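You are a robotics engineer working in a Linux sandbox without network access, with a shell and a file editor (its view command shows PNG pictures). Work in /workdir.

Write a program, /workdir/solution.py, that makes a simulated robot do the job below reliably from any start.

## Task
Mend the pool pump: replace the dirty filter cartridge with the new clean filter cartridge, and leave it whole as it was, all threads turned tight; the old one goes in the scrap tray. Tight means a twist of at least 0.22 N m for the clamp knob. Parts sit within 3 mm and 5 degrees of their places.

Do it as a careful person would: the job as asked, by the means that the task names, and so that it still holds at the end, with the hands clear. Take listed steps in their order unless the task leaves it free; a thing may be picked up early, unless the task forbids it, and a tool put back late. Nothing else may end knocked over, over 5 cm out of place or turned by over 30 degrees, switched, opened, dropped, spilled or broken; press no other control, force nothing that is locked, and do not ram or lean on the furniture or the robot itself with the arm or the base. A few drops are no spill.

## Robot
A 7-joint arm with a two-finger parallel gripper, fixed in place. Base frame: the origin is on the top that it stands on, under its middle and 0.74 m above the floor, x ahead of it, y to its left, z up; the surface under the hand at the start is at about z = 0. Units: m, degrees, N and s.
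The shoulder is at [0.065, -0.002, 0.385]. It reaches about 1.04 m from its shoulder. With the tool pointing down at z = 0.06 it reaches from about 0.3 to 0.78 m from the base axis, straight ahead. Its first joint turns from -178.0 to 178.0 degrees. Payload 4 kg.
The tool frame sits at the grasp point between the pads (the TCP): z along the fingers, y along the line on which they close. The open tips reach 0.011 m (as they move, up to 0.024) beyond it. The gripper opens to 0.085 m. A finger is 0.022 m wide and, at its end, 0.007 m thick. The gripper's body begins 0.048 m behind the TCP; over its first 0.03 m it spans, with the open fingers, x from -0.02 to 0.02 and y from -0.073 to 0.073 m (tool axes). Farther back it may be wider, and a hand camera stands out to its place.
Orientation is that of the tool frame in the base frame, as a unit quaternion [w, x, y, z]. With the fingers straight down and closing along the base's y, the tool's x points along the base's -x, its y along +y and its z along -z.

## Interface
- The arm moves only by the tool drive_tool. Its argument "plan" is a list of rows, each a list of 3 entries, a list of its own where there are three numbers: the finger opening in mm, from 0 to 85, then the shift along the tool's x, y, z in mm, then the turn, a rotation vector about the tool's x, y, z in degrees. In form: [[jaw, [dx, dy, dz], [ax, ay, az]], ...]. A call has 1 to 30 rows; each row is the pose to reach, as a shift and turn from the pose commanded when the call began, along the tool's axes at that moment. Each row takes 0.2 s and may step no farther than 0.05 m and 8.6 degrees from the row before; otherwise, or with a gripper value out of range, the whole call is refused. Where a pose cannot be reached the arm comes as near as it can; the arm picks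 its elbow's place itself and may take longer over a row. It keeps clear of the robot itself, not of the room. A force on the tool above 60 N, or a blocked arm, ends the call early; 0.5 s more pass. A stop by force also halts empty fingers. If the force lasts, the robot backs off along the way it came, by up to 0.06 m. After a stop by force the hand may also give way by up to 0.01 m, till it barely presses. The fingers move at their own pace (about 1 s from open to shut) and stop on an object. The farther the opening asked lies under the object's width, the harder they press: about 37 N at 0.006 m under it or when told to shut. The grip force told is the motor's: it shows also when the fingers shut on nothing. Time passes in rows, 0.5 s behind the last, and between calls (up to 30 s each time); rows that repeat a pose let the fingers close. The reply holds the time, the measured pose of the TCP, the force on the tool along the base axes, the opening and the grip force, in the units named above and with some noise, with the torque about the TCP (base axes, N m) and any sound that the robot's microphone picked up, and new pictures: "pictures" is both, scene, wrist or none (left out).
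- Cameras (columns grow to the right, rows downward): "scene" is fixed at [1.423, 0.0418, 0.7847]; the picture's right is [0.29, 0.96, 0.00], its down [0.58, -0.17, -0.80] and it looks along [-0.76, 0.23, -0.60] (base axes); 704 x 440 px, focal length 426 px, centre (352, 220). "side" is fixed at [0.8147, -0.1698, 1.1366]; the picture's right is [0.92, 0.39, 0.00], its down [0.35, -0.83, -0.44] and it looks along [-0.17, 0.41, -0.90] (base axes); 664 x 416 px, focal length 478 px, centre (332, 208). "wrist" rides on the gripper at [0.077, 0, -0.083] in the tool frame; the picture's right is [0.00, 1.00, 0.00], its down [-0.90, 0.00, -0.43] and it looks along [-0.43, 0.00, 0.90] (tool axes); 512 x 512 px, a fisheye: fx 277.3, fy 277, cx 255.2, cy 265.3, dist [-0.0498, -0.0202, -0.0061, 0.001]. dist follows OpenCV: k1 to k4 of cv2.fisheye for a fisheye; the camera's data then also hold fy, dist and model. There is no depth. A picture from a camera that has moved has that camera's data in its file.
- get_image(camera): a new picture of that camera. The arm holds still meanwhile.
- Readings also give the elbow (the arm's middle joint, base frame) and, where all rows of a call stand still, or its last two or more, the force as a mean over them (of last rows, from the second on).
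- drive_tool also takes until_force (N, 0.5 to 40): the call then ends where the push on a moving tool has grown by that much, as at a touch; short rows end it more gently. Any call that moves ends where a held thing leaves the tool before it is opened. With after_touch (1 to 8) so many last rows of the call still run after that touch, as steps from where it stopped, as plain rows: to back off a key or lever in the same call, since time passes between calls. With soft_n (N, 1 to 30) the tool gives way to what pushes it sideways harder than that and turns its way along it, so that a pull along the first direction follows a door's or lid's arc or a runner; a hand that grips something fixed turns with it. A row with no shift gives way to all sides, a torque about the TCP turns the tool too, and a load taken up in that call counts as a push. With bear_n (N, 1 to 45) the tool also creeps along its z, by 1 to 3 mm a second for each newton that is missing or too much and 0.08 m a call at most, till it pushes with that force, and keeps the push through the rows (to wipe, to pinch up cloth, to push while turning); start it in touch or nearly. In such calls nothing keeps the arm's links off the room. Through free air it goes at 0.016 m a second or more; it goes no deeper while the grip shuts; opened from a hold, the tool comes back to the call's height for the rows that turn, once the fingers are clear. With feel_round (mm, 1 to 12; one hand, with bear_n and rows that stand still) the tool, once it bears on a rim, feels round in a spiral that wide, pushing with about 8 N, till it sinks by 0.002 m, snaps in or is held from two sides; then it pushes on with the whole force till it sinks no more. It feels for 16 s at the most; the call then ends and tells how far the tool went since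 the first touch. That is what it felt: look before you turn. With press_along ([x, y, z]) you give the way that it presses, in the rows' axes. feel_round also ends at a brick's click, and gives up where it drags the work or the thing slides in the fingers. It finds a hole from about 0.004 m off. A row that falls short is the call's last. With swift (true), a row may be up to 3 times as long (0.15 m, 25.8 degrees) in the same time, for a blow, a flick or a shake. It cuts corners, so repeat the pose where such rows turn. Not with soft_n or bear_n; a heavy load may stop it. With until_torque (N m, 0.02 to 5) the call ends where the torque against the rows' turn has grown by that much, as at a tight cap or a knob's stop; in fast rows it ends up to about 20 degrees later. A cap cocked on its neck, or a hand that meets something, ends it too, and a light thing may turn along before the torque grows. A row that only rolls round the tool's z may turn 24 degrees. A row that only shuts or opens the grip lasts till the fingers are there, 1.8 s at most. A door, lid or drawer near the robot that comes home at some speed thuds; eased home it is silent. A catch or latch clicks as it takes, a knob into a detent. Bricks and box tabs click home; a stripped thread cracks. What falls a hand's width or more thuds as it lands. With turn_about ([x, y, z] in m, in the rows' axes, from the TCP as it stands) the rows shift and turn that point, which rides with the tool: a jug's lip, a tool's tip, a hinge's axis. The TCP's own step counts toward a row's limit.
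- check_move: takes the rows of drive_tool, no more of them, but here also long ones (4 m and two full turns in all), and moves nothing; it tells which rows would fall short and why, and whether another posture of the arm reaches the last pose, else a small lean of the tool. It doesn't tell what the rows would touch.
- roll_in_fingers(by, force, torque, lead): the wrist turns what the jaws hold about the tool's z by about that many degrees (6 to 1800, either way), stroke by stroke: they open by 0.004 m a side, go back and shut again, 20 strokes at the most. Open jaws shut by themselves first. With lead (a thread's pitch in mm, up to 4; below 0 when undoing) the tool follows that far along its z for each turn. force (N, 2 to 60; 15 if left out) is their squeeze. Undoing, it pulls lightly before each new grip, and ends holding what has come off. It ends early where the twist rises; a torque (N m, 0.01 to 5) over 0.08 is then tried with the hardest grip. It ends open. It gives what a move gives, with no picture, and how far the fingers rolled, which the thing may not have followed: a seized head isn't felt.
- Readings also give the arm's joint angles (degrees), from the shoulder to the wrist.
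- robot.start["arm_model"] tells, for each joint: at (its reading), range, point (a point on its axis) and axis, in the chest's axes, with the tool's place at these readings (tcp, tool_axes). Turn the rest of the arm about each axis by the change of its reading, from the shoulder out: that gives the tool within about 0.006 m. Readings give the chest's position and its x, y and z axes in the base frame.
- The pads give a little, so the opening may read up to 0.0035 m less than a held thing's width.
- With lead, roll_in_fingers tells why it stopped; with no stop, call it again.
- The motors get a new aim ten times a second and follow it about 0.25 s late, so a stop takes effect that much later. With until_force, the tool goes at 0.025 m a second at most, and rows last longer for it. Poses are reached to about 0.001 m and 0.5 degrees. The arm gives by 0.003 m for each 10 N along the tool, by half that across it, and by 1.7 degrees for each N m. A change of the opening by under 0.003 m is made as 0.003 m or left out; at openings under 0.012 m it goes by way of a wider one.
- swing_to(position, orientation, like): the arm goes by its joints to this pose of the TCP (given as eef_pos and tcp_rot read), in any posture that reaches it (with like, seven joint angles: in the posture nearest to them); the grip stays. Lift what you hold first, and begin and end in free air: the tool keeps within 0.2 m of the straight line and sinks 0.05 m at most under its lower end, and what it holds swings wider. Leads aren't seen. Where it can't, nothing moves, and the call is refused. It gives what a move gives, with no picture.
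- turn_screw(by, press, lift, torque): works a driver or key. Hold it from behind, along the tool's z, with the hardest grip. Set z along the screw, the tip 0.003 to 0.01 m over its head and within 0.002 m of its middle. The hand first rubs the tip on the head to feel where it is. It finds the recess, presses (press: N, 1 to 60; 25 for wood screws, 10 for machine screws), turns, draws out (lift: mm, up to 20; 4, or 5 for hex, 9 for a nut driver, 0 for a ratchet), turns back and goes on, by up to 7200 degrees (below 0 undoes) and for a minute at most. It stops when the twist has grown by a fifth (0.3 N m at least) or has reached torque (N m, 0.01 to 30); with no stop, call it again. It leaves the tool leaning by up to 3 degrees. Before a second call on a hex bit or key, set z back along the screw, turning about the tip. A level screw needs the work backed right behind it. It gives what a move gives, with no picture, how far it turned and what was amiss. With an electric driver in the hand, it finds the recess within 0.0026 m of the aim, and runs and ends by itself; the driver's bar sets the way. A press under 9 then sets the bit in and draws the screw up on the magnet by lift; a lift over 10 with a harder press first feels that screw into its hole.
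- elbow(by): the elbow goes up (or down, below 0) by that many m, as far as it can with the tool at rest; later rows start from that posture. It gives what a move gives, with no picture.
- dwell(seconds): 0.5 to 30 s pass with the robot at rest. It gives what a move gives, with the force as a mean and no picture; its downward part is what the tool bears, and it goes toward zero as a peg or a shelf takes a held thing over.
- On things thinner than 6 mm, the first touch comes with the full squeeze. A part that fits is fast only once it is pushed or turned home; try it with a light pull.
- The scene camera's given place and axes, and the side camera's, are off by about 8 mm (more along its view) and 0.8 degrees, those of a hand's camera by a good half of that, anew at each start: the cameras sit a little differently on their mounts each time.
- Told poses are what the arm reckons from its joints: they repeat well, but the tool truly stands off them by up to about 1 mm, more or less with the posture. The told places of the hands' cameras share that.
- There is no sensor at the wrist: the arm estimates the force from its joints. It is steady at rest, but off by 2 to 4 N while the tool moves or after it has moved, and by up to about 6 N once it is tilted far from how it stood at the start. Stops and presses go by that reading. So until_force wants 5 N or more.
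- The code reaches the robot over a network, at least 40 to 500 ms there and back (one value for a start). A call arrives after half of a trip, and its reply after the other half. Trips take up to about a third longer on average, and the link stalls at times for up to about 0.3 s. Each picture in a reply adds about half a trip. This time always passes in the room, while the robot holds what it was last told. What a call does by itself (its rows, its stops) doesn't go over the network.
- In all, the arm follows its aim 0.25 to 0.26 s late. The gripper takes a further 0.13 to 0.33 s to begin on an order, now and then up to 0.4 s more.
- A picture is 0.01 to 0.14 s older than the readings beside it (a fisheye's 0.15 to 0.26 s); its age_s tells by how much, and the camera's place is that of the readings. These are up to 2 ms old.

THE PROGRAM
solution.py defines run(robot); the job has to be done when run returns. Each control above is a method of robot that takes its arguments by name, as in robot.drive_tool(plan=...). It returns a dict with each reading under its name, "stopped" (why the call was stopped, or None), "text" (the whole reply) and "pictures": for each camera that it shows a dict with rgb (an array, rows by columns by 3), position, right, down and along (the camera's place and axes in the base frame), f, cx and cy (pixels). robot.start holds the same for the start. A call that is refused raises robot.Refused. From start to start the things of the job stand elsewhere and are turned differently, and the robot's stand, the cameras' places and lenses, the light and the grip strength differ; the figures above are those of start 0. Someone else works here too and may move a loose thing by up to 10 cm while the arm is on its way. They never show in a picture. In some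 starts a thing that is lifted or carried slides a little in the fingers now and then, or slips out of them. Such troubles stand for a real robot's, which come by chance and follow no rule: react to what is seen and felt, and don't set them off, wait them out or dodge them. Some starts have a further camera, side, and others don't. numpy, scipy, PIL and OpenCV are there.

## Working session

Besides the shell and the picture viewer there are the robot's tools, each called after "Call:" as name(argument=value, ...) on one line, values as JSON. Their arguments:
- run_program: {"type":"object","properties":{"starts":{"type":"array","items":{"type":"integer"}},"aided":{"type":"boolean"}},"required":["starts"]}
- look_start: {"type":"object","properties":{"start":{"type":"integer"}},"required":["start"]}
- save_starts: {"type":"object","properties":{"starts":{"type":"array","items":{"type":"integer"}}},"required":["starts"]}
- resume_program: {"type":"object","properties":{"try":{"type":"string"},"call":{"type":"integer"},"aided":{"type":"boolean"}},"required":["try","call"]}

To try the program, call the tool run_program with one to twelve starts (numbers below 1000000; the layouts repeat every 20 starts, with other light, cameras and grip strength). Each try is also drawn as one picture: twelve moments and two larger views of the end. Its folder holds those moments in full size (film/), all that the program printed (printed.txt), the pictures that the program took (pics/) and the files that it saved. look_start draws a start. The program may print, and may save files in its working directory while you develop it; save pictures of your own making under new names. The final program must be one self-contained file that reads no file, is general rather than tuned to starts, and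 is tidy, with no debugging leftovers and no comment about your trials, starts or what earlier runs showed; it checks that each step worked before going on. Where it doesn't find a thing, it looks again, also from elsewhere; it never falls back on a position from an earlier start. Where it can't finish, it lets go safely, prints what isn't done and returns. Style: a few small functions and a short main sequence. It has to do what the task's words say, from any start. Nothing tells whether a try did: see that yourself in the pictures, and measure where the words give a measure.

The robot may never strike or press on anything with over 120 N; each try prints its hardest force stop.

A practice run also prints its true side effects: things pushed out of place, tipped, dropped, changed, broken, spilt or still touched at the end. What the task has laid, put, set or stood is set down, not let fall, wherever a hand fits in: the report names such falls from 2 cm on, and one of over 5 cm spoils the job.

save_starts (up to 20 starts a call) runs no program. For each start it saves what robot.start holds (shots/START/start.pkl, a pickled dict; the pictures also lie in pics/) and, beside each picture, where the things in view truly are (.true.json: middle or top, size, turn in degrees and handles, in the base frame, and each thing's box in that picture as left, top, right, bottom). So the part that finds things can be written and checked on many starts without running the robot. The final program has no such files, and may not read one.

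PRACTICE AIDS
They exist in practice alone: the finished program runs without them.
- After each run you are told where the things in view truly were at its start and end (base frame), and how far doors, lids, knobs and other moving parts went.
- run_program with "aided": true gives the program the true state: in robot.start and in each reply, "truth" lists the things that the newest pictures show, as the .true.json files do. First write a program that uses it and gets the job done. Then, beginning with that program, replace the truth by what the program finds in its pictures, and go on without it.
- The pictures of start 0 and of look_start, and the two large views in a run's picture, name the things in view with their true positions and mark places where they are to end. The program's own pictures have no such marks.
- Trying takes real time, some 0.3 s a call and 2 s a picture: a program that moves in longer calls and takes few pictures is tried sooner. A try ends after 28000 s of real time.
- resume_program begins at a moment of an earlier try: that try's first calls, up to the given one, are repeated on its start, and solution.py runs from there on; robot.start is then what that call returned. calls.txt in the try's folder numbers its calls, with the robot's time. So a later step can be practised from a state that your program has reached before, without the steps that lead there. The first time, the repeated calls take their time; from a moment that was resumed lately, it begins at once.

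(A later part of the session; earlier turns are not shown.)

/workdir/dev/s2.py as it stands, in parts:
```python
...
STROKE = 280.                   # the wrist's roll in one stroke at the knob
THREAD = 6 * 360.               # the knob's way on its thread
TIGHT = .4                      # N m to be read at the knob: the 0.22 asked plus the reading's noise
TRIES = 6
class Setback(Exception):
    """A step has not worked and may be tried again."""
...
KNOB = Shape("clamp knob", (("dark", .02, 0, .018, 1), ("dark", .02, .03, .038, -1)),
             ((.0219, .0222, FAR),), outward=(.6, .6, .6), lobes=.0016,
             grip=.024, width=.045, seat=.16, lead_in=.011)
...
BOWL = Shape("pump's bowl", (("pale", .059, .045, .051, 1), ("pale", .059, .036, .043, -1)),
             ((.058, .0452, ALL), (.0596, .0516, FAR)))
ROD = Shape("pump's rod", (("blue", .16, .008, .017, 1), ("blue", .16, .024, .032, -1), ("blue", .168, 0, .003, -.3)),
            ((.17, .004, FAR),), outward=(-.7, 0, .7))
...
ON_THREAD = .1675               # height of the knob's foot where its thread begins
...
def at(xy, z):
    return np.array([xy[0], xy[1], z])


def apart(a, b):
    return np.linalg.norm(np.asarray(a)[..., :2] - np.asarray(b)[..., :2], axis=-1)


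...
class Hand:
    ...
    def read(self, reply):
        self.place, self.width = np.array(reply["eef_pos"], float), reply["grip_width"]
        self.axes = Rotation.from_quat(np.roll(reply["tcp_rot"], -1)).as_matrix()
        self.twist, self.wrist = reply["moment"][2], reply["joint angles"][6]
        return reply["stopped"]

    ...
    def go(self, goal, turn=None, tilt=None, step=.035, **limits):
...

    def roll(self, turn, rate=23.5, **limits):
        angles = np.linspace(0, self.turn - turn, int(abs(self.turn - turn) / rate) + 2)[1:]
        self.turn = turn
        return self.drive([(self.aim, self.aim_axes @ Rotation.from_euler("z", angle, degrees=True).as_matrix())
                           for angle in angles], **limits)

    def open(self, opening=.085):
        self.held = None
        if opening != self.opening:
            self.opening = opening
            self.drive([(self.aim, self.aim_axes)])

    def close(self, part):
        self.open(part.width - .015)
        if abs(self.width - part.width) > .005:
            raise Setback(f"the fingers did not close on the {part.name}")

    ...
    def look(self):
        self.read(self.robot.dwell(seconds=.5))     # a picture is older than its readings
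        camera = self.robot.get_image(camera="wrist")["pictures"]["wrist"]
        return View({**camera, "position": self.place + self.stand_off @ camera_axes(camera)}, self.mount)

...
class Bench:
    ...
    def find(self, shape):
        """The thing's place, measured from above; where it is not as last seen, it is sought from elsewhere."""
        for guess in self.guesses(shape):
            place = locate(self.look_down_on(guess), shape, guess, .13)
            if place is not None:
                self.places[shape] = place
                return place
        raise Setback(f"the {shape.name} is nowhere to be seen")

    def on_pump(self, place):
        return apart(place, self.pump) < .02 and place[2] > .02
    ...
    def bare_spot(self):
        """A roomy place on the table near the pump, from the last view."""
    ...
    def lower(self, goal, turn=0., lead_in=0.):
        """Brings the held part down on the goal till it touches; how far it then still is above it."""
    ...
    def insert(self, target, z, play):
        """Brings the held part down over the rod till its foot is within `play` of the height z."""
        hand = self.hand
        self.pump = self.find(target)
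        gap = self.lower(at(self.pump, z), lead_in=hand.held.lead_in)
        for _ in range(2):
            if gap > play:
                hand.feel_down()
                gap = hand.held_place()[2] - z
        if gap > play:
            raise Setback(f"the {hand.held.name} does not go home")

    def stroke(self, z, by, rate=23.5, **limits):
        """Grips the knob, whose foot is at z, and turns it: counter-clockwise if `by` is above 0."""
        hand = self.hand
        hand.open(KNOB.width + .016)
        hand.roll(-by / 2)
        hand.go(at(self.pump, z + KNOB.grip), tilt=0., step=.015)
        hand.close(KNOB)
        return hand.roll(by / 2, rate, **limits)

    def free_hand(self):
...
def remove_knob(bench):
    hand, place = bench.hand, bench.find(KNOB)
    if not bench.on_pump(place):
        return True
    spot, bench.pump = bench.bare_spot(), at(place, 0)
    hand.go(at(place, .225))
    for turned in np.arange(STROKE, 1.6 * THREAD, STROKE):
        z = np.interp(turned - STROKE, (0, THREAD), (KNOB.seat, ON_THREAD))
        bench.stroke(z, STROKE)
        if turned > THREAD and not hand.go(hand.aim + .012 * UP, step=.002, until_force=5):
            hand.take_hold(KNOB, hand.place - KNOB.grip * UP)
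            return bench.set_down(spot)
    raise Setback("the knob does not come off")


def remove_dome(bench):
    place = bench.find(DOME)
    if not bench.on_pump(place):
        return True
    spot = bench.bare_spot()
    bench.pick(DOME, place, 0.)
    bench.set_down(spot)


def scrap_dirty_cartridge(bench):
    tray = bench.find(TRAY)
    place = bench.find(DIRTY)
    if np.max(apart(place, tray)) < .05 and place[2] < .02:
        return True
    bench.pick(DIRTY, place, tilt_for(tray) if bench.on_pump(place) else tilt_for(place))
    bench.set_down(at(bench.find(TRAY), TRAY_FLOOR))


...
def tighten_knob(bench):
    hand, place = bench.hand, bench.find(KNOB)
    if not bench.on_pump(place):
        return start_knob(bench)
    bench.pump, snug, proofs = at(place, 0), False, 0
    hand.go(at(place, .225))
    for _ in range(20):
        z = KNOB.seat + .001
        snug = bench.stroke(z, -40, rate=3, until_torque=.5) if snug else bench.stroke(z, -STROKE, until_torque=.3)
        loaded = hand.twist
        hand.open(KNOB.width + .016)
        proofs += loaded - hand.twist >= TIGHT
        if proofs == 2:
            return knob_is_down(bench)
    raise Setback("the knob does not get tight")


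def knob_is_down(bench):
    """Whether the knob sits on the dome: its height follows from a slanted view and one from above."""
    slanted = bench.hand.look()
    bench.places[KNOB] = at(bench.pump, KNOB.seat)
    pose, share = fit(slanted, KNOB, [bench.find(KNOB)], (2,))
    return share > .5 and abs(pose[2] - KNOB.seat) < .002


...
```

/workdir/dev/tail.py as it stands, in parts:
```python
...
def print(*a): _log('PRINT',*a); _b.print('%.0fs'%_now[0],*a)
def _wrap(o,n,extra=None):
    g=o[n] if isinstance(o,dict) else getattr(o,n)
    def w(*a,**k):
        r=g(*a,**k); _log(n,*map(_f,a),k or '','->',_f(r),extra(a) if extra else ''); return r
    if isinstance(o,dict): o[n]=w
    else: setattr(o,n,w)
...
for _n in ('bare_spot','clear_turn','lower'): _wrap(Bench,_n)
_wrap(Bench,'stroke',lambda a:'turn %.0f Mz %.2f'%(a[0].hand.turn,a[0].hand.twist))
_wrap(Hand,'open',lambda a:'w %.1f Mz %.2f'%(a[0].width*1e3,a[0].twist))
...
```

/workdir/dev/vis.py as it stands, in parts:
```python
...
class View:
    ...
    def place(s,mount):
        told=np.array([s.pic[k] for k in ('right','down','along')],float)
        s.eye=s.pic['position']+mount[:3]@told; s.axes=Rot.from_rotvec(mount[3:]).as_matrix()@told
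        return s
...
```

```bash
cd /workdir; for r in 21 34; do echo == $r; grep -v -E "   fit|stroke|open " runs/009_start$r/trace.txt | grep -v "torque grew" | cut -c1-150 | sed -e 's/the force on the tool changed by as much as was as[a-z]*//' | awk 'NR<75'; done | head -150; tail -12 runs/009_start34/trace.txt | cut -c1-150
```

```text
== 21
   0.0 ==== STEP find_pump
   8.0 locate v1 pump [ 500. -144.  160.] 0.13  -> [ 515.8 -123.   160. ] 
  37.0 mount_error (v1,v2,v3,v4,v5,v6) [ 515.8 -123.   160. ]  -> ([ 1.2  2.7  0.   1.5 -4.1 -1. ],[ 512.6 -123.7  160. ]) 
  37.0 ==== STEP remove_knob
  42.9 locate v7 clamp knob [ 512.6 -123.7  160. ] 0.13  -> [ 512.8 -123.7  160. ] 
  42.9 bare_spot   -> [ 387.6 -248.7    0. ] 
 157.9 take_hold  clamp knob [ 512.7 -124.1  179.3]  -> None [ 0.8 -0.1 23.7]
 157.9 clear_turn  [ 387.6 -248.7   24. ]  -> 0 
 172.2 STOP stopped in row 8:  [0.3874, -0.2476, 0.0242] [-1.1, 0.2, 0.6]
 173.6 held_place   -> [ 388.1 -248.     0.5] slide [ 388.1 -248.     0.5] err [ 0.  -0.1  0. ]
 173.6 lower  [ 387.6 -248.7    0. ] 0  -> 0.0005435 
 182.5 locate v10 clamp knob [ 387.6 -248.7    0. ] 0.13  -> [ 387.7 -248.7    0. ] 
 182.5 ==== STEP remove_dome
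 186.6 locate v11 filter dome [ 512.8 -123.7   45. ] 0.13  -> [ 512.6 -123.9   45. ] 
 186.6 bare_spot   -> [627.8  16.3   0. ] 
 193.6 locate v12 filter dome [ 512.6 -123.9   45. ] 0.012  -> [ 512.6 -123.7   45. ] 
 199.3 locate v13 filter dome [ 512.6 -123.7   45. ] 0.012  -> [ 512.9 -123.9   45. ] 
 203.6 take_hold  filter dome [ 512.9 -123.9   45. ]  -> None [  0.5   0.1 114.4]
 206.0 clear_turn  [627.8  16.3 114. ]  -> 135 
 218.6 STOP stopped in row 8:  [0.6285, 0.0153, 0.1142] [0.1, -0.3, 0.3]
 220.1 held_place   -> [628.4  15.6  -0.6] slide [628.4  15.6  -0.2] err [ 0.  -0.1  0. ]
 220.1 lower  [627.8  16.3   0. ] 135  -> -0.0005571 
 231.2 locate v16 filter dome [627.8  16.3   0. ] 0.13  -> [627.6  15.7   0. ] 
 231.2 ==== STEP scrap_dirty_cartridge
 236.4 locate v18 scrap tray [320.  36.   0.] 0.13  -> [332.  60.   0.] 
 240.9 locate v19 dirty cartridge [ 512.8 -123.7   30. ] 0.13  -> [ 512.4 -123.8   30. ] 
 248.4 locate v20 dirty cartridge [ 512.4 -123.8   30. ] 0.012  -> [ 512.9 -123.7   30. ] 
 254.1 locate v21 dirty cartridge [ 512.9 -123.7   30. ] 0.012  -> [ 512.9 -123.7   30. ] 
 258.4 take_hold  dirty cartridge [ 512.9 -123.7   30. ]  -> None [ 0.7 -0.1 98.4]
 267.4 locate v23 scrap tray [332.  60.   0.] 0.13  -> [344.  64.   0.] 
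 274.9 STOP stopped in row 8:  [0.3436, 0.0634, 0.1023] [-0.7, -0.3, 1.4]
 276.4 held_place   -> [344.1  63.8   4.3] slide [344.1  63.8   3.9] err [0.1 0.1 0. ]
 276.4 lower  [344.  64.   4.] 0  -> 0.0003195 
 284.1 locate v25 scrap tray [344.  64.   0.] 0.13  -> [334.  60.   0.] 
 287.4 locate v26 dirty cartridge [344.  64.   4.] 0.13  -> [342.7  63.7   4. ] 
 287.4 ==== STEP <lambda>
 291.9 locate v27 clean cartridge [ 512.8 -123.7   30. ] 0.13  -> None 
 297.5 locate v29 clean cartridge [ 732. -292.    0.] 0.13  -> [ 748.6 -272.9    0. ] 
 304.9 locate v30 clean cartridge [ 748.6 -272.9    0. ] 0.012  -> [ 748.8 -273.1    0. ] 
 310.6 locate v31 clean cartridge [ 748.8 -273.1    0. ] 0.012  -> [ 748.7 -273.2    0. ] 
 314.7 take_hold  clean cartridge [ 748.7 -273.2    0. ]  -> None [-18.7  -0.2  94.9]
 324.5 locate v33 pump's bowl [ 512.8 -123.7    0. ] 0.13  -> [ 512.4 -123.4    0. ] 
 332.8 STOP stopped in row 12:  [0.5128, -0.1232, 0.1268] [-0.6, -0.5, 1.4]
 334.2 held_place   -> [ 513.1 -123.3   30. ] slide [ 513.1 -123.3   30.1] err [ 0.  -0.1  0. ]
 334.2 lower  [ 512.4 -123.4   30. ] {'lead_in': 0.014} -> -4.674e-05 
 342.4 locate v35 clean cartridge [ 512.4 -123.4   30. ] 0.13  -> [ 512.7 -124.    30. ] 
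 342.4 ==== STEP <lambda>
 346.4 locate v36 filter dome [627.6  15.7   0. ] 0.13  -> [627.5  15.8   0. ] 
 348.6 clear_turn  [627.5  15.8 114. ]  -> 45 
 354.8 locate v37 filter dome [627.5  15.8   0. ] 0.012  -> [627.5  15.7   0. ] 
 360.5 locate v38 filter dome [627.5  15.7   0. ] 0.012  -> [627.5  15.6   0. ] 
 364.8 take_hold  filter dome [627.5  15.6   0. ]  -> None [  0.1   0.  114.6]
 373.9 locate v40 pump's bowl [ 512.4 -123.4    0. ] 0.13  -> [ 512.4 -123.5    0. ] 
 382.9 STOP stopped in row 19:  [0.5125, -0.1239, 0.1596] [0.1, 0.3, 0.8]
 384.3 held_place   -> [ 512.5 -124.    44.5] slide [ 512.5 -124.    45. ] err [ 0.1 -0.1  0. ]
 384.3 lower  [ 512.4 -123.5   45. ] {'lead_in': 0.041} -> -0.0005272 
 391.9 locate v42 filter dome [ 512.4 -123.5   45. ] 0.13  -> [ 512.5 -124.    45. ] 
 391.9 ==== STEP start_knob
 396.0 locate v43 clamp knob [ 387.7 -248.7    0. ] 0.13  -> [ 387.7 -248.6    0. ] 
 398.3 clear_turn  [ 387.7 -248.6   24. ]  -> 0 
 404.2 locate v44 clamp knob [ 387.7 -248.6    0. ] 0.012  -> [ 388. -249.    0.] 
 409.9 locate v45 clamp knob [ 388. -249.    0.] 0.012  -> [ 387.7 -248.8    0. ] 
 414.4 take_hold  clamp knob [ 387.7 -248.8    0. ]  -> None [-0.6 -0.3 24.3]
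 423.4 locate v47 pump's rod [ 512.4 -123.5    0. ] 0.13  -> [ 512.5 -123.9    0. ] 
 431.1 STOP stopped in row 11:  [0.5133, -0.1237, 0.1917] [0.6, -0.6, 0.7]
 432.6 held_place   -> [ 512.9 -123.2  167.5] slide [ 512.9 -123.2  167.4] err [0. 0. 0.]
 432.6 lower  [ 512.5 -123.9  167.5] {'lead_in': 0.011} -> -2.823e-05 
 448.2 locate v49 clamp knob [ 512.5 -123.9  167.5] 0.13  -> [ 512.7 -123.8  167.5] 
 448.2 ==== STEP tighten_knob
 451.5 locate v50 clamp knob [ 512.7 -123.8  167.5] 0.13  -> [ 512.7 -123.8  167.5] 
 661.6 PRINT Setback: the knob does not get tight.
 668.5 locate v51 clamp knob [ 512.7 -123.8  167.5] 0.13  -> [ 512.6 -123.5  159.9] 
 825.7 PRINT Setback: the knob does not get tight.
 832.6 locate v52 clamp knob [ 512.6 -123.5  159.9] 0.13  -> [ 512.5 -123.6  159.9] 
== 34
   0.0 ==== STEP find_pump
   6.9 locate v1 pump [ 496. -124.  160.] 0.13  -> [ 514.2 -133.1  160. ] 
  30.9 mount_error (v1,v2,v3,v4,v5,v6) [ 514.2 -133.1  160. ]  -> ([-8.4  4.9 -0.5  1.3  2.9 -3.5],[ 512.6 -123.8  160. ]) 
  30.9 ==== STEP remove_knob
  35.5 locate v7 clamp knob [ 512.6 -123.8  160. ] 0.13  -> [ 512.6 -123.8  160. ] 
  35.5 bare_spot   -> [632.6   6.2   0. ] 
 141.6 take_hold  clamp knob [ 512.4 -124.8  178.6]  -> None [ 0.5 -0.1 23.7]
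 141.6 clear_turn  [632.6   6.2  24. ]  -> 0 
 154.6 STOP stopped in row 8:  [0.632, 0.0061, 0.0248] [-0.7, -1.6, 0.7]
 155.8 held_place   -> [632.3   6.    1.1] slide [632.3   6.    1.1] err [-0.1 -0.2  0. ]
 155.8 lower  [632.6   6.2   0. ] 0  -> 0.001097 
 163.3 locate v10 clamp knob [632.6   6.2   0. ] 0.13  -> [631.7   6.8   0. ] 
 163.3 ==== STEP remove_dome
 167.2 locate v11 filter dome [ 512.6 -123.8   45. ] 0.13  -> [ 512.5 -124.1   45. ] 
 167.2 bare_spot   -> [ 382.6 -248.8    0. ] 
 173.2 locate v12 filter dome [ 512.5 -124.1   45. ] 0.012  -> [ 512.7 -123.9   45. ] 
 177.9 locate v13 filter dome [ 512.7 -123.9   45. ] 0.012  -> [ 512.9 -123.8   45. ] 
 181.3 take_hold  filter dome [ 512.9 -123.8   45. ]  -> None [ -0.1  -0.2 114.2]
 183.0 clear_turn  [ 382.6 -248.8  114. ]  -> 0 
 191.5 STOP stopped in row 8:  [0.3825, -0.2491, 0.1139] [-1.3, 0.8, 2.6]
 192.7 held_place   -> [ 383.  -249.4   -0.1] slide [ 383.  -249.4   -0.3] err [ 0.1 -0.1  0. ]
 192.7 lower  [ 382.6 -248.8    0. ] 0  -> -8.198e-05 
 199.3 locate v16 filter dome [ 382.6 -248.8    0. ] 0.13  -> [ 382.6 -248.5    0. ] 
 199.3 ==== STEP scrap_dirty_cartridge
 203.6 locate v18 scrap tray [312.  52.   0.] 0.13  -> [332.  54.   0.] 
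 207.2 locate v19 dirty cartridge [ 512.6 -123.8   30. ] 0.13  -> [ 512.4 -124.1   30. ] 
 213.8 locate v20 dirty cartridge [ 512.4 -124.1   30. ] 0.012  -> [ 512.7 -124.    30. ] 
 218.6 locate v21 dirty cartridge [ 512.7 -124.    30. ] 0.012  -> [ 512.8 -123.8   30. ] 
 221.7 take_hold  dirty cartridge [ 512.8 -123.8   30. ]  -> None [ 0.8  0.1 98.4]
 230.8 locate v23 scrap tray [332.  54.   0.] 0.13  -> [344.  64.   0.] 
 237.2 STOP stopped in row 8:  [0.3427, 0.0636, 0.1027] [1.3, -3.1, 2.2]
 238.4 held_place   -> [343.9  64.1   4.9] slide [343.9  64.1   4.3] err [0.2 0.  0. ]
 238.4 lower  [344.  64.   4.] 0  -> 0.0008538 
 244.8 locate v25 scrap tray [344.  64.   0.] 0.13  -> [334.  56.   0.] 
 247.1 locate v26 dirty cartridge [344.  64.   4.] 0.13  -> [342.9  63.5   4. ] 
 247.1 ==== STEP <lambda>
 250.9 locate v27 clean cartridge [ 512.6 -123.8   30. ] 0.13  -> None 
 255.2 locate v29 clean cartridge [ 732. -332.    0.] 0.13  -> [ 749.4 -328.6    0. ] 
 261.6 locate v30 clean cartridge [ 749.4 -328.6    0. ] 0.012  -> [ 749.3 -328.2    0. ] 
 266.3 locate v31 clean cartridge [ 749.3 -328.2    0. ] 0.012  -> [ 749.3 -328.4    0. ] 
 270.2 take_hold  clean cartridge [ 749.3 -328.4    0. ]  -> None [-25.5  -0.1  93. ]
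 280.1 locate v33 pump's bowl [ 512.6 -123.8    0. ] 0.13  -> [ 512.2 -124.3    0. ] 
 287.3 STOP stopped in row 12:  [0.5116, -0.1237, 0.1263] [-0.7, -3.2, 0.2]
 288.5 held_place   -> [ 512.  -124.1   31. ] slide [ 512.  -124.1   29.9] err [-0.5 -0.1  0. ]
 288.5 lower  [ 512.2 -124.3   30. ] {'lead_in': 0.014} -> 0.0009611 
 295.0 locate v35 clean cartridge [ 512.2 -124.3   30. ] 0.13  -> [ 511.8 -124.5   30. ] 
 295.0 ==== STEP <lambda>
 298.2 locate v36 filter dome [ 382.6 -248.5    0. ] 0.13  -> [ 382.9 -248.2    0. ] 
 299.7 clear_turn  [ 382.9 -248.2  114. ]  -> 0 
 304.2 locate v37 filter dome [ 382.9 -248.2    0. ] 0.012  -> [ 382.9 -248.4    0. ] 
 308.9 locate v38 filter dome [ 382.9 -248.4    0. ] 0.012  -> [ 383.3 -248.3    0. ] 
 312.3 take_hold  filter dome [ 383.3 -248.3    0. ]  -> None [  0.2  -0.2 114.1]
 319.2 locate v40 pump's bowl [ 512.2 -124.3    0. ] 0.13  -> [ 512.7 -124.     0. ] 
 327.1 STOP stopped in row 19:  [0.513, -0.125, 0.159] [0.2, -2.0, 2.3]
 328.2 held_place   -> [ 513.  -124.9   44.7] slide [ 513.  -124.9   44.9] err [0. 0. 0.]
 328.2 lower  [ 512.7 -124.    45. ] {'lead_in': 0.041} -> -0.0002979 
 334.5 locate v42 filter dome [ 512.7 -124.    45. ] 0.13  -> [ 513.  -125.4   45. ] 
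 334.5 ==== STEP start_knob
 338.4 locate v43 clamp knob [631.7   6.8   0. ] 0.13  -> [631.8   6.5   0. ] 
 340.0 clear_turn  [631.8   6.5  24. ]  -> 0 
 345.2 locate v44 clamp knob [631.8   6.5   0. ] 0.012  -> [631.6   6.6   0. ] 
 349.9 locate v45 clamp knob [631.6   6.6   0. ] 0.012  -> [631.4   6.9   0. ] 
 354.2 take_hold  clamp knob [631.4   6.9   0. ]  -> None [ 0.2  0.2 24.6]
 362.1 locate v47 pump's rod [ 512.7 -124.     0. ] 0.13  -> [ 512.9 -124.3    0. ] 
 368.3 STOP stopped in row 11:  [0.5123, -0.1236, 0.1918] [-0.6, -0.8, 2.9]
 369.4 held_place   -> [ 512.4 -123.8  167.5] slide [ 512.4 -123.8  167.2] err [0. 0. 0.]
 369.4 lower  [ 512.9 -124.3  167.5] {'lead_in': 0.011} -> -3.583e-05 
 382.1 locate v49 clamp knob [ 512.9 -124.3  167.5] 0.13  -> [ 512.7 -124.1  167.5] 
 382.1 ==== STEP tighten_knob
 384.5 locate v50 clamp knob [ 512.7 -124.1  167.5] 0.13  -> [ 512.7 -124.1  167.5] 
 563.3 PRINT Setback: the knob does not get tight.
 568.9 locate v51 clamp knob [ 512.7 -124.1  167.5] 0.13  -> [ 512.4 -123.8  160.1] 
 699.9 PRINT Setback: the knob does not get tight.
 705.7 locate v52 clamp knob [ 512.4 -123.8  160.1] 0.13  -> [ 512.3 -123.8  160.1] 
 826.3 stroke  0.161 -40 {'rate': 3, 'until_torque': 0.5} -> True turn -8 Mz 0.31
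 828.0 open  0.061  -> None w 61.1 Mz 0.06
 828.0 open  0.061  -> None w 61.1 Mz 0.06
 831.4 open  0.03  -> None w 44.3 Mz 0.59
 832.5 STOP stopped in row 3: the torque grew by the amount asked; the commanded p [0.5123, -0.1232, 0.1851] [0.1, 0.9, 2.6]
 832.5 stroke  0.161 -40 {'rate': 3, 'until_torque': 0.5} -> True turn 20 Mz 0.51
 834.0 open  0.061  -> None w 61.7 Mz 0.08
 839.9    fit v54 clamp knob (0, 1) [ 513.3 -123.2  160. ] 0.94
 839.9 locate v54 clamp knob [ 512.3 -123.8  160. ] 0.13  -> [ 513.3 -123.2  160. ] 
 839.9    fit v53 clamp knob (2,) [ 513.3 -123.2  160. ] 0.96
 839.9 PRINT The clean cartridge is in, the knob is tight and the dirty cartridge is in the tray.
 841.7 open   -> None w 85.3 Mz 0.02
```

```bash
cd /workdir; cp dev/s2.py dev/s2_old.py; python - <<'E'
s=open('dev/s2.py').read()
def rep(a,b):
    global s
    assert s.count(a)==1,(s.count(a),a)
    s=s.replace(a,b)
rep('''TIGHT = .4                      # N m to be read at the knob: the 0.22 asked plus the reading's noise''',
    '''TIGHT = .48                     # N m to be read at the knob: the 0.22 asked, and room for the reading's noise''')
rep('''    def stroke(self, z, by, rate=23.5, **limits):
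        """Grips the knob, whose foot is at z, and turns it: counter-clockwise if `by` is above 0."""
        hand = self.hand
        hand.open(KNOB.width + .016)
        hand.roll(-by / 2)
        hand.go(at(self.pump, z + KNOB.grip), tilt=0., step=.015)
        hand.close(KNOB)
        return hand.roll(by / 2, rate, **limits)
''','''    def grip_knob(self, z, turn):
        """Grips the knob on the pump, its foot at z, with the hand so turned; gives the twist read before that."""
        hand = self.hand
        hand.open(KNOB.width + .016)
        hand.roll(turn)
        if hand.go(at(self.pump, z + KNOB.grip), tilt=0., step=.005, until_force=12):
            raise Setback("the fingers met something on the way to the knob")
        unloaded = hand.twist
        hand.close(KNOB)
        return unloaded
''')
rep('''    def roll(self, turn, rate=23.5, **limits):
        angles = np.linspace(0, self.turn - turn, int(abs(self.turn - turn) / rate) + 2)[1:]''',
'''    def roll(self, turn, **limits):
        angles = np.linspace(0, self.turn - turn, int(abs(self.turn - turn) / 23.5) + 2)[1:]''')
rep('''                self.places[shape] = place
                return place
''','''                self.places[shape] = place
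                if shape in (BOWL, ROD) or shape.seat and abs(place[2] - shape.seat) < .005:
                    self.pump = at(place, 0)
                return place
''')
rep('''        self.pump = self.find(target)
        gap = self.lower(at(self.pump, z), lead_in=hand.held.lead_in)''','''        gap = self.lower(at(self.find(target), z), lead_in=hand.held.lead_in)''')
rep('''    spot, bench.pump = bench.bare_spot(), at(place, 0)
''','''    spot = bench.bare_spot()
''')
rep('''        z = np.interp(turned - STROKE, (0, THREAD), (KNOB.seat, ON_THREAD))
        bench.stroke(z, STROKE)
''','''        bench.grip_knob(np.interp(turned - STROKE, (0, THREAD), (KNOB.seat, ON_THREAD)), -STROKE / 2)
        hand.roll(STROKE / 2)
''')
rep('np.max(apart(place, tray))','apart(place, tray)')
a=s.index('    bench.pump, snug, proofs'); b=s.index('def knob_is_down')
s=s[:a]+'''    bench.pump = at(place, 0)
    hand.go(at(place, .225))
    for _ in range(14):
        bench.grip_knob(KNOB.seat + .001, STROKE / 2)
        if hand.roll(-STROKE / 2, until_torque=.35) and knob_withstands(bench):
            return knob_is_down(bench)
    raise Setback("the knob does not get tight")


def knob_withstands(bench):
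    """Turns the knob on by small steps; True once it has withstood the twist in two of them running."""
    hand, twists = bench.hand, [0.]
    unloaded = bench.grip_knob(KNOB.seat + .001, 30)
    for turn in range(26, -30, -4):
        hand.roll(turn)
        twists.append(hand.twist - unloaded)
        if min(twists[-2:]) >= TIGHT:
            print(f"The knob withstands {twists[-1]:.2f} N m.")
            return True
    return False


'''+s[b:]
rep('''    slanted = bench.hand.look()
''','''    bench.hand.open(KNOB.width + .016)
    slanted = bench.hand.look()
''')
open('dev/s2.py','w').write(s)
t=open('dev/tail.py').read()
t=t.replace("""_wrap(Bench,'stroke',lambda a:'turn %.0f Mz %.2f'%(a[0].hand.turn,a[0].hand.twist))""","""_wrap(Hand,'roll',lambda a:'turn %.0f Mz %.2f'%(a[0].turn,a[0].twist))""")
open('dev/tail.py','w').write(t)
E
cat dev/s2.py dev/tail.py > solution.py; python -c "import solution"
```

```text
(no output)
```

Call:
run_program(starts=[22,23,24,25,26,27,28,29,30,31,32,33])

```text
start 22: the program ran to its end; ended at 470 s after 311 calls; force stops 0; side effects: none; picture: runs/010_start22/film.png
truly, at the start (base frame, m): clean filter cartridge middle [0.51, -0.364, 0.048], turned 171.0 degrees; filter dome middle [0.477, -0.088, 0.103], turned -45.0 degrees; clamp knob middle [0.477, -0.088, 0.172], turned -45.0 degrees; dirty filter cartridge middle [0.477, -0.088, 0.078], turned -45.0 degrees; scrap dish top [0.293, 0.096, 0.004], turned -45.0 degrees; scrap tray middle [0.293, 0.096, 0.018], turned -45.0 degrees; pool pump middle [0.515, -0.126, 0.086], turned -45.0 degrees
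truly, at the end (base frame, m): clean filter cartridge middle [0.51, -0.364, 0.048], turned 171.0 degrees; filter dome middle [0.477, -0.088, 0.103], turned -45.0 degrees; clamp knob middle [0.477, -0.088, 0.172], turned -45.0 degrees; dirty filter cartridge middle [0.477, -0.088, 0.078], turned -45.0 degrees; scrap dish top [0.293, 0.096, 0.004], turned -45.0 degrees; scrap tray middle [0.293, 0.096, 0.018], turned -45.0 degrees; pool pump middle [0.515, -0.126, 0.086], turned -45.0 degrees
141s Setback: the clamp knob is nowhere to be seen.
251s Setback: the arm did not get where it was sent.
257s Setback: the arm did not get where it was sent.
361s Setback: the arm did not get where it was sent.
366s Setback: the arm did not get where it was sent.
470s Setback: the clamp knob is nowhere to be seen.
470s Not done: unscrew the clamp knob; take the dome off; put the dirty cartridge in the scrap tray; fit the clean cartridge; put the dome back; set the knob on its thread; turn the knob tight.
end 470s feels 0

start 23: the program ran to its end; ended at 1204 s after 657 calls; force stops 0; side effects: none; picture: runs/010_start23/film.png
truly, at the start (base frame, m): clean filter cartridge middle [0.535, 0.614, 0.048], turned -133.0 degrees; filter dome middle [0.265, 0.513, 0.103], turned 45.0 degrees; clamp knob middle [0.265, 0.513, 0.172], turned 45.0 degrees; dirty filter cartridge middle [0.265, 0.513, 0.078], turned 45.0 degrees; scrap dish top [0.081, 0.329, 0.004], turned 45.0 degrees
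truly, at the end (base frame, m): clean filter cartridge middle [0.264, 0.513, 0.078], turned -117.0 degrees; filter dome middle [0.265, 0.514, 0.103], turned 136.0 degrees; clamp knob middle [0.265, 0.513, 0.172], turned -48.0 degrees; dirty filter cartridge middle [0.082, 0.322, 0.052], turned 63.0 degrees; scrap dish top [0.081, 0.329, 0.004], turned 45.0 degrees; pool pump middle [0.303, 0.551, 0.086], turned 45.0 degrees; leaflet middle [0.313, 0.847, 0.133], turned 42.0 degrees; scrap tray middle [0.081, 0.329, 0.018], turned 45.0 degrees
567s Setback: the clamp knob is nowhere to be seen.
699s Setback: the clamp knob is nowhere to be seen.
830s The knob withstands 0.92 N m.
861s Setback: the arm did not get where it was sent.
1015s Setback: the clamp knob is nowhere to be seen.
1066s Setback: the arm did not get where it was sent.
1204s Setback: the clamp knob is nowhere to be seen.
1204s Not done: turn the knob tight.
end 1204s feels 0

start 24: the program ran to its end; ended at 570 s after 324 calls; force stops 0; side effects: none; picture: runs/010_start24/film.png
truly, at the start (base frame, m): clean filter cartridge middle [0.441, -0.235, 0.048], turned 170.0 degrees; filter dome middle [0.513, -0.124, 0.103], turned -45.0 degrees; clamp knob middle [0.513, -0.124, 0.172], turned -45.0 degrees; dirty filter cartridge middle [0.513, -0.124, 0.078], turned -45.0 degrees; scrap dish top [0.329, 0.06, 0.004], turned -45.0 degrees; pool pump middle [0.55, -0.162, 0.086], turned -45.0 degrees; scrap tray middle [0.329, 0.06, 0.018], turned -45.0 degrees
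truly, at the end (base frame, m): clean filter cartridge middle [0.513, -0.124, 0.078], turned -84.0 degrees; filter dome middle [0.512, -0.124, 0.103], turned 176.0 degrees; clamp knob middle [0.513, -0.124, 0.172], turned -177.0 degrees; dirty filter cartridge middle [0.343, 0.064, 0.052], turned -17.0 degrees; scrap dish top [0.329, 0.06, 0.004], turned -45.0 degrees; pool pump middle [0.55, -0.162, 0.086], turned -45.0 degrees; scrap tray middle [0.329, 0.06, 0.018], turned -45.0 degrees
325s Setback: the filter dome has moved.
561s The knob withstands 0.68 N m.
569s The clean cartridge is in, the knob is tight and the dirty cartridge is in the tray.
end 570s feels 0

start 25: the program ran to its end; ended at 531 s after 303 calls; force stops 0; side effects: none; picture: runs/010_start25/film.png
truly, at the start (base frame, m): clean filter cartridge middle [0.731, -0.328, 0.048], turned 61.0 degrees; filter dome middle [0.513, -0.124, 0.103], turned -45.0 degrees; clamp knob middle [0.513, -0.124, 0.172], turned -45.0 degrees; dirty filter cartridge middle [0.513, -0.124, 0.078], turned -45.0 degrees; scrap dish top [0.329, 0.06, 0.004], turned -45.0 degrees; scrap tray middle [0.329, 0.06, 0.018], turned -45.0 degrees
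truly, at the end (base frame, m): clean filter cartridge middle [0.514, -0.124, 0.078], turned 71.0 degrees; filter dome middle [0.513, -0.124, 0.103], turned 46.0 degrees; clamp knob middle [0.513, -0.123, 0.172], turned -152.0 degrees; dirty filter cartridge middle [0.344, 0.063, 0.052], turned -17.0 degrees; scrap dish top [0.329, 0.06, 0.004], turned -45.0 degrees; pool pump middle [0.551, -0.161, 0.086], turned -45.0 degrees; scrap tray middle [0.329, 0.06, 0.018], turned -45.0 degrees
521s The knob withstands 0.66 N m.
529s The clean cartridge is in, the knob is tight and the dirty cartridge is in the tray.
end 531s feels 1

start 26: the program ran to its end; ended at 245 s after 157 calls; force stops 0; side effects: none; picture: runs/010_start26/film.png
truly, at the start (base frame, m): clean filter cartridge middle [0.309, 0.206, 0.048], turned -172.0 degrees; filter dome middle [0.275, 0.5, 0.103], turned -90.0 degrees; clamp knob middle [0.275, 0.5, 0.172], turned -90.0 degrees; dirty filter cartridge middle [0.275, 0.5, 0.078], turned -90.0 degrees; scrap dish top [0.275, 0.76, 0.004], turned -90.0 degrees
truly, at the end (base frame, m): clean filter cartridge middle [0.309, 0.206, 0.048], turned -172.0 degrees; filter dome middle [0.275, 0.5, 0.103], turned -90.0 degrees; clamp knob middle [0.275, 0.5, 0.172], turned -90.0 degrees; dirty filter cartridge middle [0.275, 0.5, 0.078], turned -90.0 degrees; scrap dish top [0.275, 0.76, 0.004], turned -90.0 degrees
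56s Setback: the arm did not get where it was sent.
91s Setback: the arm did not get where it was sent.
125s Setback: the arm did not get where it was sent.
159s Setback: the arm did not get where it was sent.
206s Setback: the arm did not get where it was sent.
245s Setback: the arm did not get where it was sent.
245s Not done: unscrew the clamp knob; take the dome off; put the dirty cartridge in the scrap tray; fit the clean cartridge; put the dome back; set the knob on its thread; turn the knob tight.
end 245s feels 0

start 27: the program ran to its end; ended at 398 s after 252 calls; force stops 0; side effects: none; picture: runs/010_start27/film.png
truly, at the start (base frame, m): clean filter cartridge middle [0.716, 0.155, 0.048], turned -104.0 degrees; filter dome middle [0.5, 0.275, 0.103], turned 0.0 degrees; clamp knob middle [0.5, 0.275, 0.172], turned 0.0 degrees; dirty filter cartridge middle [0.5, 0.275, 0.078], turned 0.0 degrees; scrap dish top [0.24, 0.275, 0.004], turned 0.0 degrees
truly, at the end (base frame, m): clean filter cartridge middle [0.501, 0.274, 0.078], turned -85.0 degrees; filter dome middle [0.189, 0.566, 0.045], turned 48.0 degrees; clamp knob middle [0.501, 0.1, 0.012], turned -80.0 degrees; dirty filter cartridge middle [0.245, 0.27, 0.052], turned 24.0 degrees; scrap dish top [0.24, 0.275, 0.004], turned 0.0 degrees; pool pump middle [0.554, 0.275, 0.086], turned 0.0 degrees; scrap tray middle [0.24, 0.275, 0.018], turned 0.0 degrees
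191s Setback: the filter dome slipped out of the fingers.
351s Setback: the filter dome slipped out of the fingers.
363s Setback: the filter dome has moved.
371s Setback: the filter dome has moved.
379s Setback: the filter dome has moved.
388s Setback: the filter dome has moved.
396s Setback: the filter dome has moved.
398s Not done: put the dome back; set the knob on its thread; turn the knob tight.
end 398s feels 0

start 28: the program ran to its end; ended at 357 s after 198 calls; force stops 1, the hardest at 61 N; side effects: none; picture: runs/010_start28/film.png
truly, at the start (base frame, m): clean filter cartridge middle [0.791, 0.221, 0.048], turned 91.0 degrees; filter dome middle [0.5, 0.275, 0.103], turned 0.0 degrees; clamp knob middle [0.5, 0.275, 0.172], turned 0.0 degrees; dirty filter cartridge middle [0.5, 0.275, 0.078], turned 0.0 degrees; scrap dish top [0.24, 0.275, 0.004], turned 0.0 degrees; scrap tray middle [0.24, 0.275, 0.018], turned 0.0 degrees
truly, at the end (base frame, m): clean filter cartridge middle [0.791, 0.221, 0.048], turned 91.0 degrees; filter dome middle [0.5, 0.275, 0.103], turned 0.0 degrees; clamp knob middle [0.5, 0.275, 0.172], turned 0.0 degrees; dirty filter cartridge middle [0.5, 0.275, 0.078], turned 0.0 degrees; scrap dish top [0.24, 0.275, 0.004], turned 0.0 degrees; pool pump middle [0.554, 0.275, 0.086], turned 0.0 degrees; scrap tray middle [0.24, 0.275, 0.018], turned 0.0 degrees
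100s Setback: the arm did not get where it was sent.
104s Setback: the arm did not get where it was sent.
134s Setback: the arm did not get where it was sent.
256s Setback: the clamp knob is nowhere to be seen.
352s Setback: the arm did not get where it was sent.
357s Setback: the arm did not get where it was sent.
357s Not done: unscrew the clamp knob; take the dome off; put the dirty cartridge in the scrap tray; fit the clean cartridge; put the dome back; set the knob on its thread; turn the knob tight.
end 357s feels 0

start 29: the program ran to its end; ended at 600 s after 324 calls; force stops 0; side effects: none; picture: runs/010_start29/film.png
truly, at the start (base frame, m): clean filter cartridge middle [0.293, 0.253, 0.048], turned 106.0 degrees; filter dome middle [0.275, 0.5, 0.103], turned -90.0 degrees; clamp knob middle [0.275, 0.5, 0.172], turned -90.0 degrees; dirty filter cartridge middle [0.275, 0.5, 0.078], turned -90.0 degrees; scrap dish top [0.275, 0.76, 0.004], turned -90.0 degrees
truly, at the end (base frame, m): clean filter cartridge middle [0.275, 0.501, 0.078], turned -96.0 degrees; filter dome middle [0.275, 0.5, 0.103], turned -90.0 degrees; clamp knob middle [0.275, 0.5, 0.172], turned 160.0 degrees; dirty filter cartridge middle [0.273, 0.765, 0.052], turned -90.0 degrees; scrap dish top [0.275, 0.76, 0.004], turned -90.0 degrees; pool pump middle [0.275, 0.447, 0.086], turned -90.0 degrees; leaflet middle [0.562, 0.272, 0.133], turned -90.0 degrees
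285s Setback: the clean cartridge has moved.
465s Setback: the arm did not get where it was sent.
471s Setback: the arm did not get where it was sent.
590s The knob withstands 0.89 N m.
598s The clean cartridge is in, the knob is tight and the dirty cartridge is in the tray.
end 600s feels 0

start 30: the program ran to its end; ended at 516 s after 307 calls; force stops 0; side effects: none; picture: runs/010_start30/film.png
truly, at the start (base frame, m): clean filter cartridge middle [0.49, 0.669, 0.048], turned -72.0 degrees; filter dome middle [0.23, 0.477, 0.103], turned 45.0 degrees; clamp knob middle [0.23, 0.477, 0.172], turned 45.0 degrees; dirty filter cartridge middle [0.23, 0.477, 0.078], turned 45.0 degrees; scrap dish top [0.046, 0.293, 0.004], turned 45.0 degrees; pool pump middle [0.267, 0.515, 0.086], turned 45.0 degrees
truly, at the end (base frame, m): clean filter cartridge middle [0.23, 0.478, 0.078], turned -58.0 degrees; filter dome middle [0.23, 0.477, 0.103], turned 136.0 degrees; clamp knob middle [0.229, 0.477, 0.172], turned -42.0 degrees; dirty filter cartridge middle [0.048, 0.299, 0.052], turned 70.0 degrees; scrap dish top [0.046, 0.293, 0.004], turned 45.0 degrees; pool pump middle [0.267, 0.515, 0.086], turned 45.0 degrees; scrap tray middle [0.046, 0.293, 0.018], turned 45.0 degrees
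264s Setback: the clean cartridge has moved.
506s The knob withstands 0.59 N m.
515s The clean cartridge is in, the knob is tight and the dirty cartridge is in the tray.
end 516s feels 0

start 31: the program ran to its end; ended at 573 s after 321 calls; force stops 0; side effects: none; picture: runs/010_start31/film.png
truly, at the start (base frame, m): clean filter cartridge middle [0.613, -0.3, 0.048], turned -40.0 degrees; filter dome middle [0.477, -0.088, 0.103], turned -45.0 degrees; clamp knob middle [0.477, -0.088, 0.172], turned -45.0 degrees; dirty filter cartridge middle [0.477, -0.088, 0.078], turned -45.0 degrees; scrap dish top [0.293, 0.096, 0.004], turned -45.0 degrees; pool pump middle [0.515, -0.126, 0.086], turned -45.0 degrees
truly, at the end (base frame, m): clean filter cartridge middle [0.477, -0.089, 0.078], turned -23.0 degrees; filter dome middle [0.476, -0.088, 0.103], turned -35.0 degrees; clamp knob middle [0.477, -0.088, 0.172], turned -131.0 degrees; dirty filter cartridge middle [0.31, 0.1, 0.052], turned -11.0 degrees; scrap dish top [0.293, 0.096, 0.004], turned -45.0 degrees; pool pump middle [0.515, -0.126, 0.086], turned -45.0 degrees; scrap tray middle [0.293, 0.096, 0.018], turned -45.0 degrees
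58s Setback: the arm did not get where it was sent.
216s Setback: the filter dome slipped out of the fingers.
562s The knob withstands 0.49 N m.
570s The clean cartridge is in, the knob is tight and the dirty cartridge is in the tray.
end 572s feels 0

start 32: the program ran to its end; ended at 535 s after 300 calls; force stops 0; side effects: none; picture: runs/010_start32/film.png
truly, at the start (base frame, m): clean filter cartridge middle [0.709, -0.286, 0.048], turned -23.0 degrees; filter dome middle [0.513, -0.124, 0.103], turned -45.0 degrees; clamp knob middle [0.513, -0.124, 0.172], turned -45.0 degrees; dirty filter cartridge middle [0.513, -0.124, 0.078], turned -45.0 degrees; scrap dish top [0.329, 0.06, 0.004], turned -45.0 degrees
truly, at the end (base frame, m): clean filter cartridge middle [0.515, -0.122, 0.078], turned -15.0 degrees; filter dome middle [0.515, -0.123, 0.103], turned -173.0 degrees; clamp knob middle [0.514, -0.122, 0.172], turned -143.0 degrees; dirty filter cartridge middle [0.342, 0.062, 0.052], turned -17.0 degrees; scrap dish top [0.329, 0.06, 0.004], turned -45.0 degrees; pool pump middle [0.552, -0.161, 0.086], turned -46.0 degrees; scrap tray middle [0.329, 0.06, 0.018], turned -45.0 degrees
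524s The knob withstands 0.70 N m.
533s The clean cartridge is in, the knob is tight and the dirty cartridge is in the tray.
end 535s feels 1

start 33: the program ran to its end; ended at 604 s after 343 calls; force stops 0; side effects: none; picture: runs/010_start33/film.png
truly, at the start (base frame, m): clean filter cartridge middle [0.283, 0.154, 0.048], turned -146.0 degrees; filter dome middle [0.275, 0.5, 0.103], turned -90.0 degrees; clamp knob middle [0.275, 0.5, 0.172], turned -90.0 degrees; dirty filter cartridge middle [0.275, 0.5, 0.078], turned -90.0 degrees; scrap dish top [0.275, 0.76, 0.004], turned -90.0 degrees; pool pump middle [0.275, 0.446, 0.086], turned -90.0 degrees
truly, at the end (base frame, m): clean filter cartridge middle [0.277, 0.501, 0.078], turned 155.0 degrees; filter dome middle [0.278, 0.502, 0.103], turned -92.0 degrees; clamp knob middle [0.277, 0.501, 0.172], turned -174.0 degrees; dirty filter cartridge middle [0.268, 0.763, 0.052], turned -82.0 degrees; scrap dish top [0.275, 0.76, 0.004], turned -90.0 degrees; pool pump middle [0.277, 0.447, 0.086], turned -91.0 degrees; leaflet middle [0.526, 0.225, 0.133], turned -87.0 degrees
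529s The knob withstands 1.06 N m.
561s Setback: the arm did not get where it was sent.
590s The knob withstands 0.52 N m.
602s The clean cartridge is in, the knob is tight and the dirty cartridge is in the tray.
end 604s feels 1
```

```bash
cd /workdir; for r in 26 22 28; do echo == $r; grep -v -E "   fit" runs/010_start$r/trace.txt | cut -c1-190 | head -42; done
```

```text
== 26
   0.0 ==== STEP find_pump
   5.7 locate v1 pump [252. 512. 160.] 0.13  -> [270.5 498.5 160. ] 
  30.9 mount_error (v1,v2,v3,v4,v5,v6) [270.5 498.5 160. ]  -> ([  2.4  -2.9   2.5  -0.5 -10.5   6.9],[274.5 499.3 160. ]) 
  30.9 ==== STEP remove_knob
  35.9 locate v7 clamp knob [274.5 499.3 160. ] 0.13  -> None 
  39.1 locate v9 clamp knob [324. 460.   0.] 0.13  -> None 
  42.3 locate v10 clamp knob [288. 564.   0.] 0.13  -> None 
  45.3 locate v11 clamp knob [212. 564.   0.] 0.13  -> None 
  56.1 PRINT Setback: the arm did not get where it was sent.
  56.1 open   -> None w 85.3 Mz 0.01
  62.5 locate v13 clamp knob [274.5 499.3 160. ] 0.13  -> None 
  65.7 locate v15 clamp knob [324. 460.   0.] 0.13  -> None 
  69.3 locate v16 clamp knob [288. 564.   0.] 0.13  -> None 
  72.3 locate v17 clamp knob [212. 564.   0.] 0.13  -> None 
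  82.2 locate v19 clamp knob [492. -64.   0.] 0.13  -> None 
  91.3 PRINT Setback: the arm did not get where it was sent.
  91.3 open   -> None w 85.3 Mz 0.10
  97.6 locate v20 clamp knob [274.5 499.3 160. ] 0.13  -> None 
 101.5 locate v22 clamp knob [324. 460.   0.] 0.13  -> None 
 104.9 locate v23 clamp knob [288. 564.   0.] 0.13  -> None 
 108.7 locate v24 clamp knob [212. 564.   0.] 0.13  -> None 
 117.0 locate v26 clamp knob [464. 140.   0.] 0.13  -> None 
 125.1 PRINT Setback: the arm did not get where it was sent.
 125.1 open   -> None w 85.3 Mz -0.05
 131.3 locate v27 clamp knob [274.5 499.3 160. ] 0.13  -> None 
 134.5 locate v29 clamp knob [324. 460.   0.] 0.13  -> None 
 137.9 locate v30 clamp knob [288. 564.   0.] 0.13  -> None 
 140.8 locate v31 clamp knob [212. 564.   0.] 0.13  -> None 
 150.1 locate v33 clamp knob [492. -64.   0.] 0.13  -> None 
 159.2 PRINT Setback: the arm did not get where it was sent.
 159.2 open   -> None w 85.3 Mz 0.03
 165.5 locate v34 clamp knob [274.5 499.3 160. ] 0.13  -> None 
 168.7 locate v36 clamp knob [324. 460.   0.] 0.13  -> None 
 172.1 locate v37 clamp knob [288. 564.   0.] 0.13  -> None 
 175.0 locate v38 clamp knob [212. 564.   0.] 0.13  -> None 
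 183.2 locate v40 clamp knob [464. 140.   0.] 0.13  -> None 
 186.6 locate v41 clamp knob [492. -64.   0.] 0.13  -> None 
 189.8 locate v42 clamp knob [468.  84.   0.] 0.13  -> None 
 199.8 locate v44 clamp knob [232. 548.   0.] 0.13  -> None 
 205.9 PRINT Setback: the arm did not get where it was sent.
 205.9 open   -> None w 85.3 Mz 0.08
 213.2 locate v45 clamp knob [274.5 499.3 160. ] 0.13  -> None 
== 22
   0.0 ==== STEP find_pump
   7.5 locate v1 pump [488. -88. 160.] 0.13  -> [476.3 -83.9 160. ] 
  31.2 mount_error (v1,v2,v3,v4,v5,v6) [476.3 -83.9 160. ]  -> ([  1.5  -0.1  -2.2  -1.   -8.3 -11.9],[476.7 -88.1 160. ]) 
  31.2 ==== STEP remove_knob
  35.7 locate v7 clamp knob [476.7 -88.1 160. ] 0.13  -> None 
  38.6 locate v9 clamp knob [ 424. -104.    0.] 0.13  -> None 
  41.9 locate v10 clamp knob [476.  88.   0.] 0.13  -> None 
  45.6 locate v11 clamp knob [736.  68.   0.] 0.13  -> None 
  53.2 locate v13 clamp knob [800. -60.   0.] 0.13  -> None 
  60.9 locate v14 clamp knob [ 240. -812.    0.] 0.13  -> None 
  68.3 locate v15 clamp knob [ 836. -104.    0.] 0.13  -> None 
  75.6 locate v17 clamp knob [336. -60.   0.] 0.13  -> None 
  78.4 locate v18 clamp knob [480. -28.   0.] 0.13  -> None 
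  81.1 locate v19 clamp knob [432. -60.   0.] 0.13  -> None 
  89.8 locate v21 clamp knob [ 536. -220.    0.] 0.13  -> None 
  92.6 locate v22 clamp knob [ 476. -156.    0.] 0.13  -> None 
  97.1 locate v23 clamp knob [748.  60.   0.] 0.13  -> None 
 105.3 locate v25 clamp knob [476. -20.   0.] 0.13  -> None 
 113.0 locate v26 clamp knob [ 304. -732.    0.] 0.13  -> None 
 121.6 locate v27 clamp knob [-196. -180.    0.] 0.13  -> None 
 130.6 locate v29 clamp knob [472. -28.   0.] 0.13  -> None 
 133.5 locate v30 clamp knob [412. -84.   0.] 0.13  -> None 
 141.2 locate v31 clamp knob [ 176. -768.    0.] 0.13  -> None 
 141.2 PRINT Setback: the clamp knob is nowhere to be seen.
 141.2 open   -> None w 85.1 Mz 0.14
 148.7 locate v32 clamp knob [476.7 -88.1 160. ] 0.13  -> None 
 151.5 locate v34 clamp knob [ 424. -104.    0.] 0.13  -> None 
 154.9 locate v35 clamp knob [476.  88.   0.] 0.13  -> None 
 158.7 locate v36 clamp knob [736.  68.   0.] 0.13  -> None 
 170.2 locate v38 clamp knob [ 240. -816.    0.] 0.13  -> None 
 177.9 locate v39 clamp knob [800. -60.   0.] 0.13  -> None 
 180.4 locate v40 clamp knob [ 836. -100.    0.] 0.13  -> None 
 189.0 locate v42 clamp knob [336. -60.   0.] 0.13  -> None 
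 192.6 locate v43 clamp knob [480. -28.   0.] 0.13  -> None 
 195.3 locate v44 clamp knob [432. -60.   0.] 0.13  -> None 
 204.6 locate v46 clamp knob [412. -92.   0.] 0.13  -> None 
 208.2 locate v47 clamp knob [ 536. -220.    0.] 0.13  -> None 
 211.1 locate v48 clamp knob [ 476. -156.    0.] 0.13  -> None 
 218.5 locate v50 clamp knob [476. -20.   0.] 0.13  -> None 
 225.5 locate v51 clamp knob [-192. -180.    0.] 0.13  -> None 
 233.2 locate v52 clamp knob [ 304. -732.    0.] 0.13  -> None 
 242.9 locate v54 clamp knob [472. -28.   0.] 0.13  -> None 
== 28
   0.0 ==== STEP find_pump
   6.7 locate v1 pump [508. 292. 160.] 0.13  -> [500.1 278.8 160. ] 
  32.0 mount_error (v1,v2,v3,v4,v5,v6) [500.1 278.8 160. ]  -> ([ 2.2  1.6 -3.   7.2 -4.3 -1.8],[500.2 275.1 160. ]) 
  32.0 ==== STEP remove_knob
  37.0 locate v7 clamp knob [500.2 275.1 160. ] 0.13  -> None 
  40.8 locate v9 clamp knob [356. 404.   0.] 0.13  -> None 
  45.7 locate v10 clamp knob [ -4. 468.   0.] 0.13  -> None 
  51.8 locate v11 clamp knob [476. 236.   0.] 0.13  -> None 
  58.7 locate v13 clamp knob [452. 232.   0.] 0.13  -> None 
  66.2 locate v14 clamp knob [ 788. -396.    0.] 0.13  -> None 
  83.8 locate v15 clamp knob [-164.  308.    0.] 0.13  -> None 
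  99.5 STOP stopped in row 23: the arm was blocked; the commanded pose is now the  [0.1235, 0.6587, 0.3962] [-14.4, -27.0, -13.5]
  99.5 PRINT Setback: the arm did not get where it was sent.
  99.5 open   -> None w 85.3 Mz -0.11
 104.1 PRINT Setback: the arm did not get where it was sent.
 104.1 open   -> None w 85.3 Mz 0.03
 107.1 locate v17 clamp knob [500.2 275.1 160. ] 0.13  -> None 
 111.1 locate v19 clamp knob [356. 404.   0.] 0.13  -> None 
 115.5 locate v20 clamp knob [  0. 468.   0.] 0.13  -> None 
 120.6 locate v21 clamp knob [476. 236.   0.] 0.13  -> None 
 126.7 locate v23 clamp knob [452. 232.   0.] 0.13  -> None 
 133.8 STOP stopped in row 27: the arm was blocked (upper arm on something outside [-0.0268, -0.2441, 0.3141] [-1.3, 1.5, -1.5]
 133.8 PRINT Setback: the arm did not get where it was sent.
 133.8 open   -> None w 85.3 Mz 0.01
 142.9 locate v24 clamp knob [500.2 275.1 160. ] 0.13  -> None 
 148.7 locate v26 clamp knob [ -4. 472.   0.] 0.13  -> None 
 153.0 locate v27 clamp knob [356. 404.   0.] 0.13  -> None 
 156.6 locate v28 clamp knob [476. 236.   0.] 0.13  -> None 
 162.7 locate v30 clamp knob [452. 232.   0.] 0.13  -> None 
 165.9 locate v31 clamp knob [448. 316.   0.] 0.13  -> None 
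 173.9 locate v32 clamp knob [ 784. -392.    0.] 0.13  -> None 
 188.4 locate v34 clamp knob [ 392. -212.    0.] 0.13  -> None 
 194.8 locate v35 clamp knob [644. 324.   0.] 0.13  -> None 
 201.3 locate v36 clamp knob [152. 408.   0.] 0.13  -> None 
 211.7 locate v38 clamp knob [456. 228.   0.] 0.13  -> None 
 215.6 locate v39 clamp knob [632. 224.   0.] 0.13  -> None 
 219.5 locate v40 clamp knob [472. 420.   0.] 0.13  -> None 
 227.0 locate v42 clamp knob [448. 236.   0.] 0.13  -> None 
 230.2 locate v43 clamp knob [448. 324.   0.] 0.13  -> None 
 237.7 locate v44 clamp knob [ 784. -328.    0.] 0.13  -> None 
 248.5 locate v46 clamp knob [452. 316.   0.] 0.13  -> None 
 251.7 locate v47 clamp knob [452. 232.   0.] 0.13  -> None 
```

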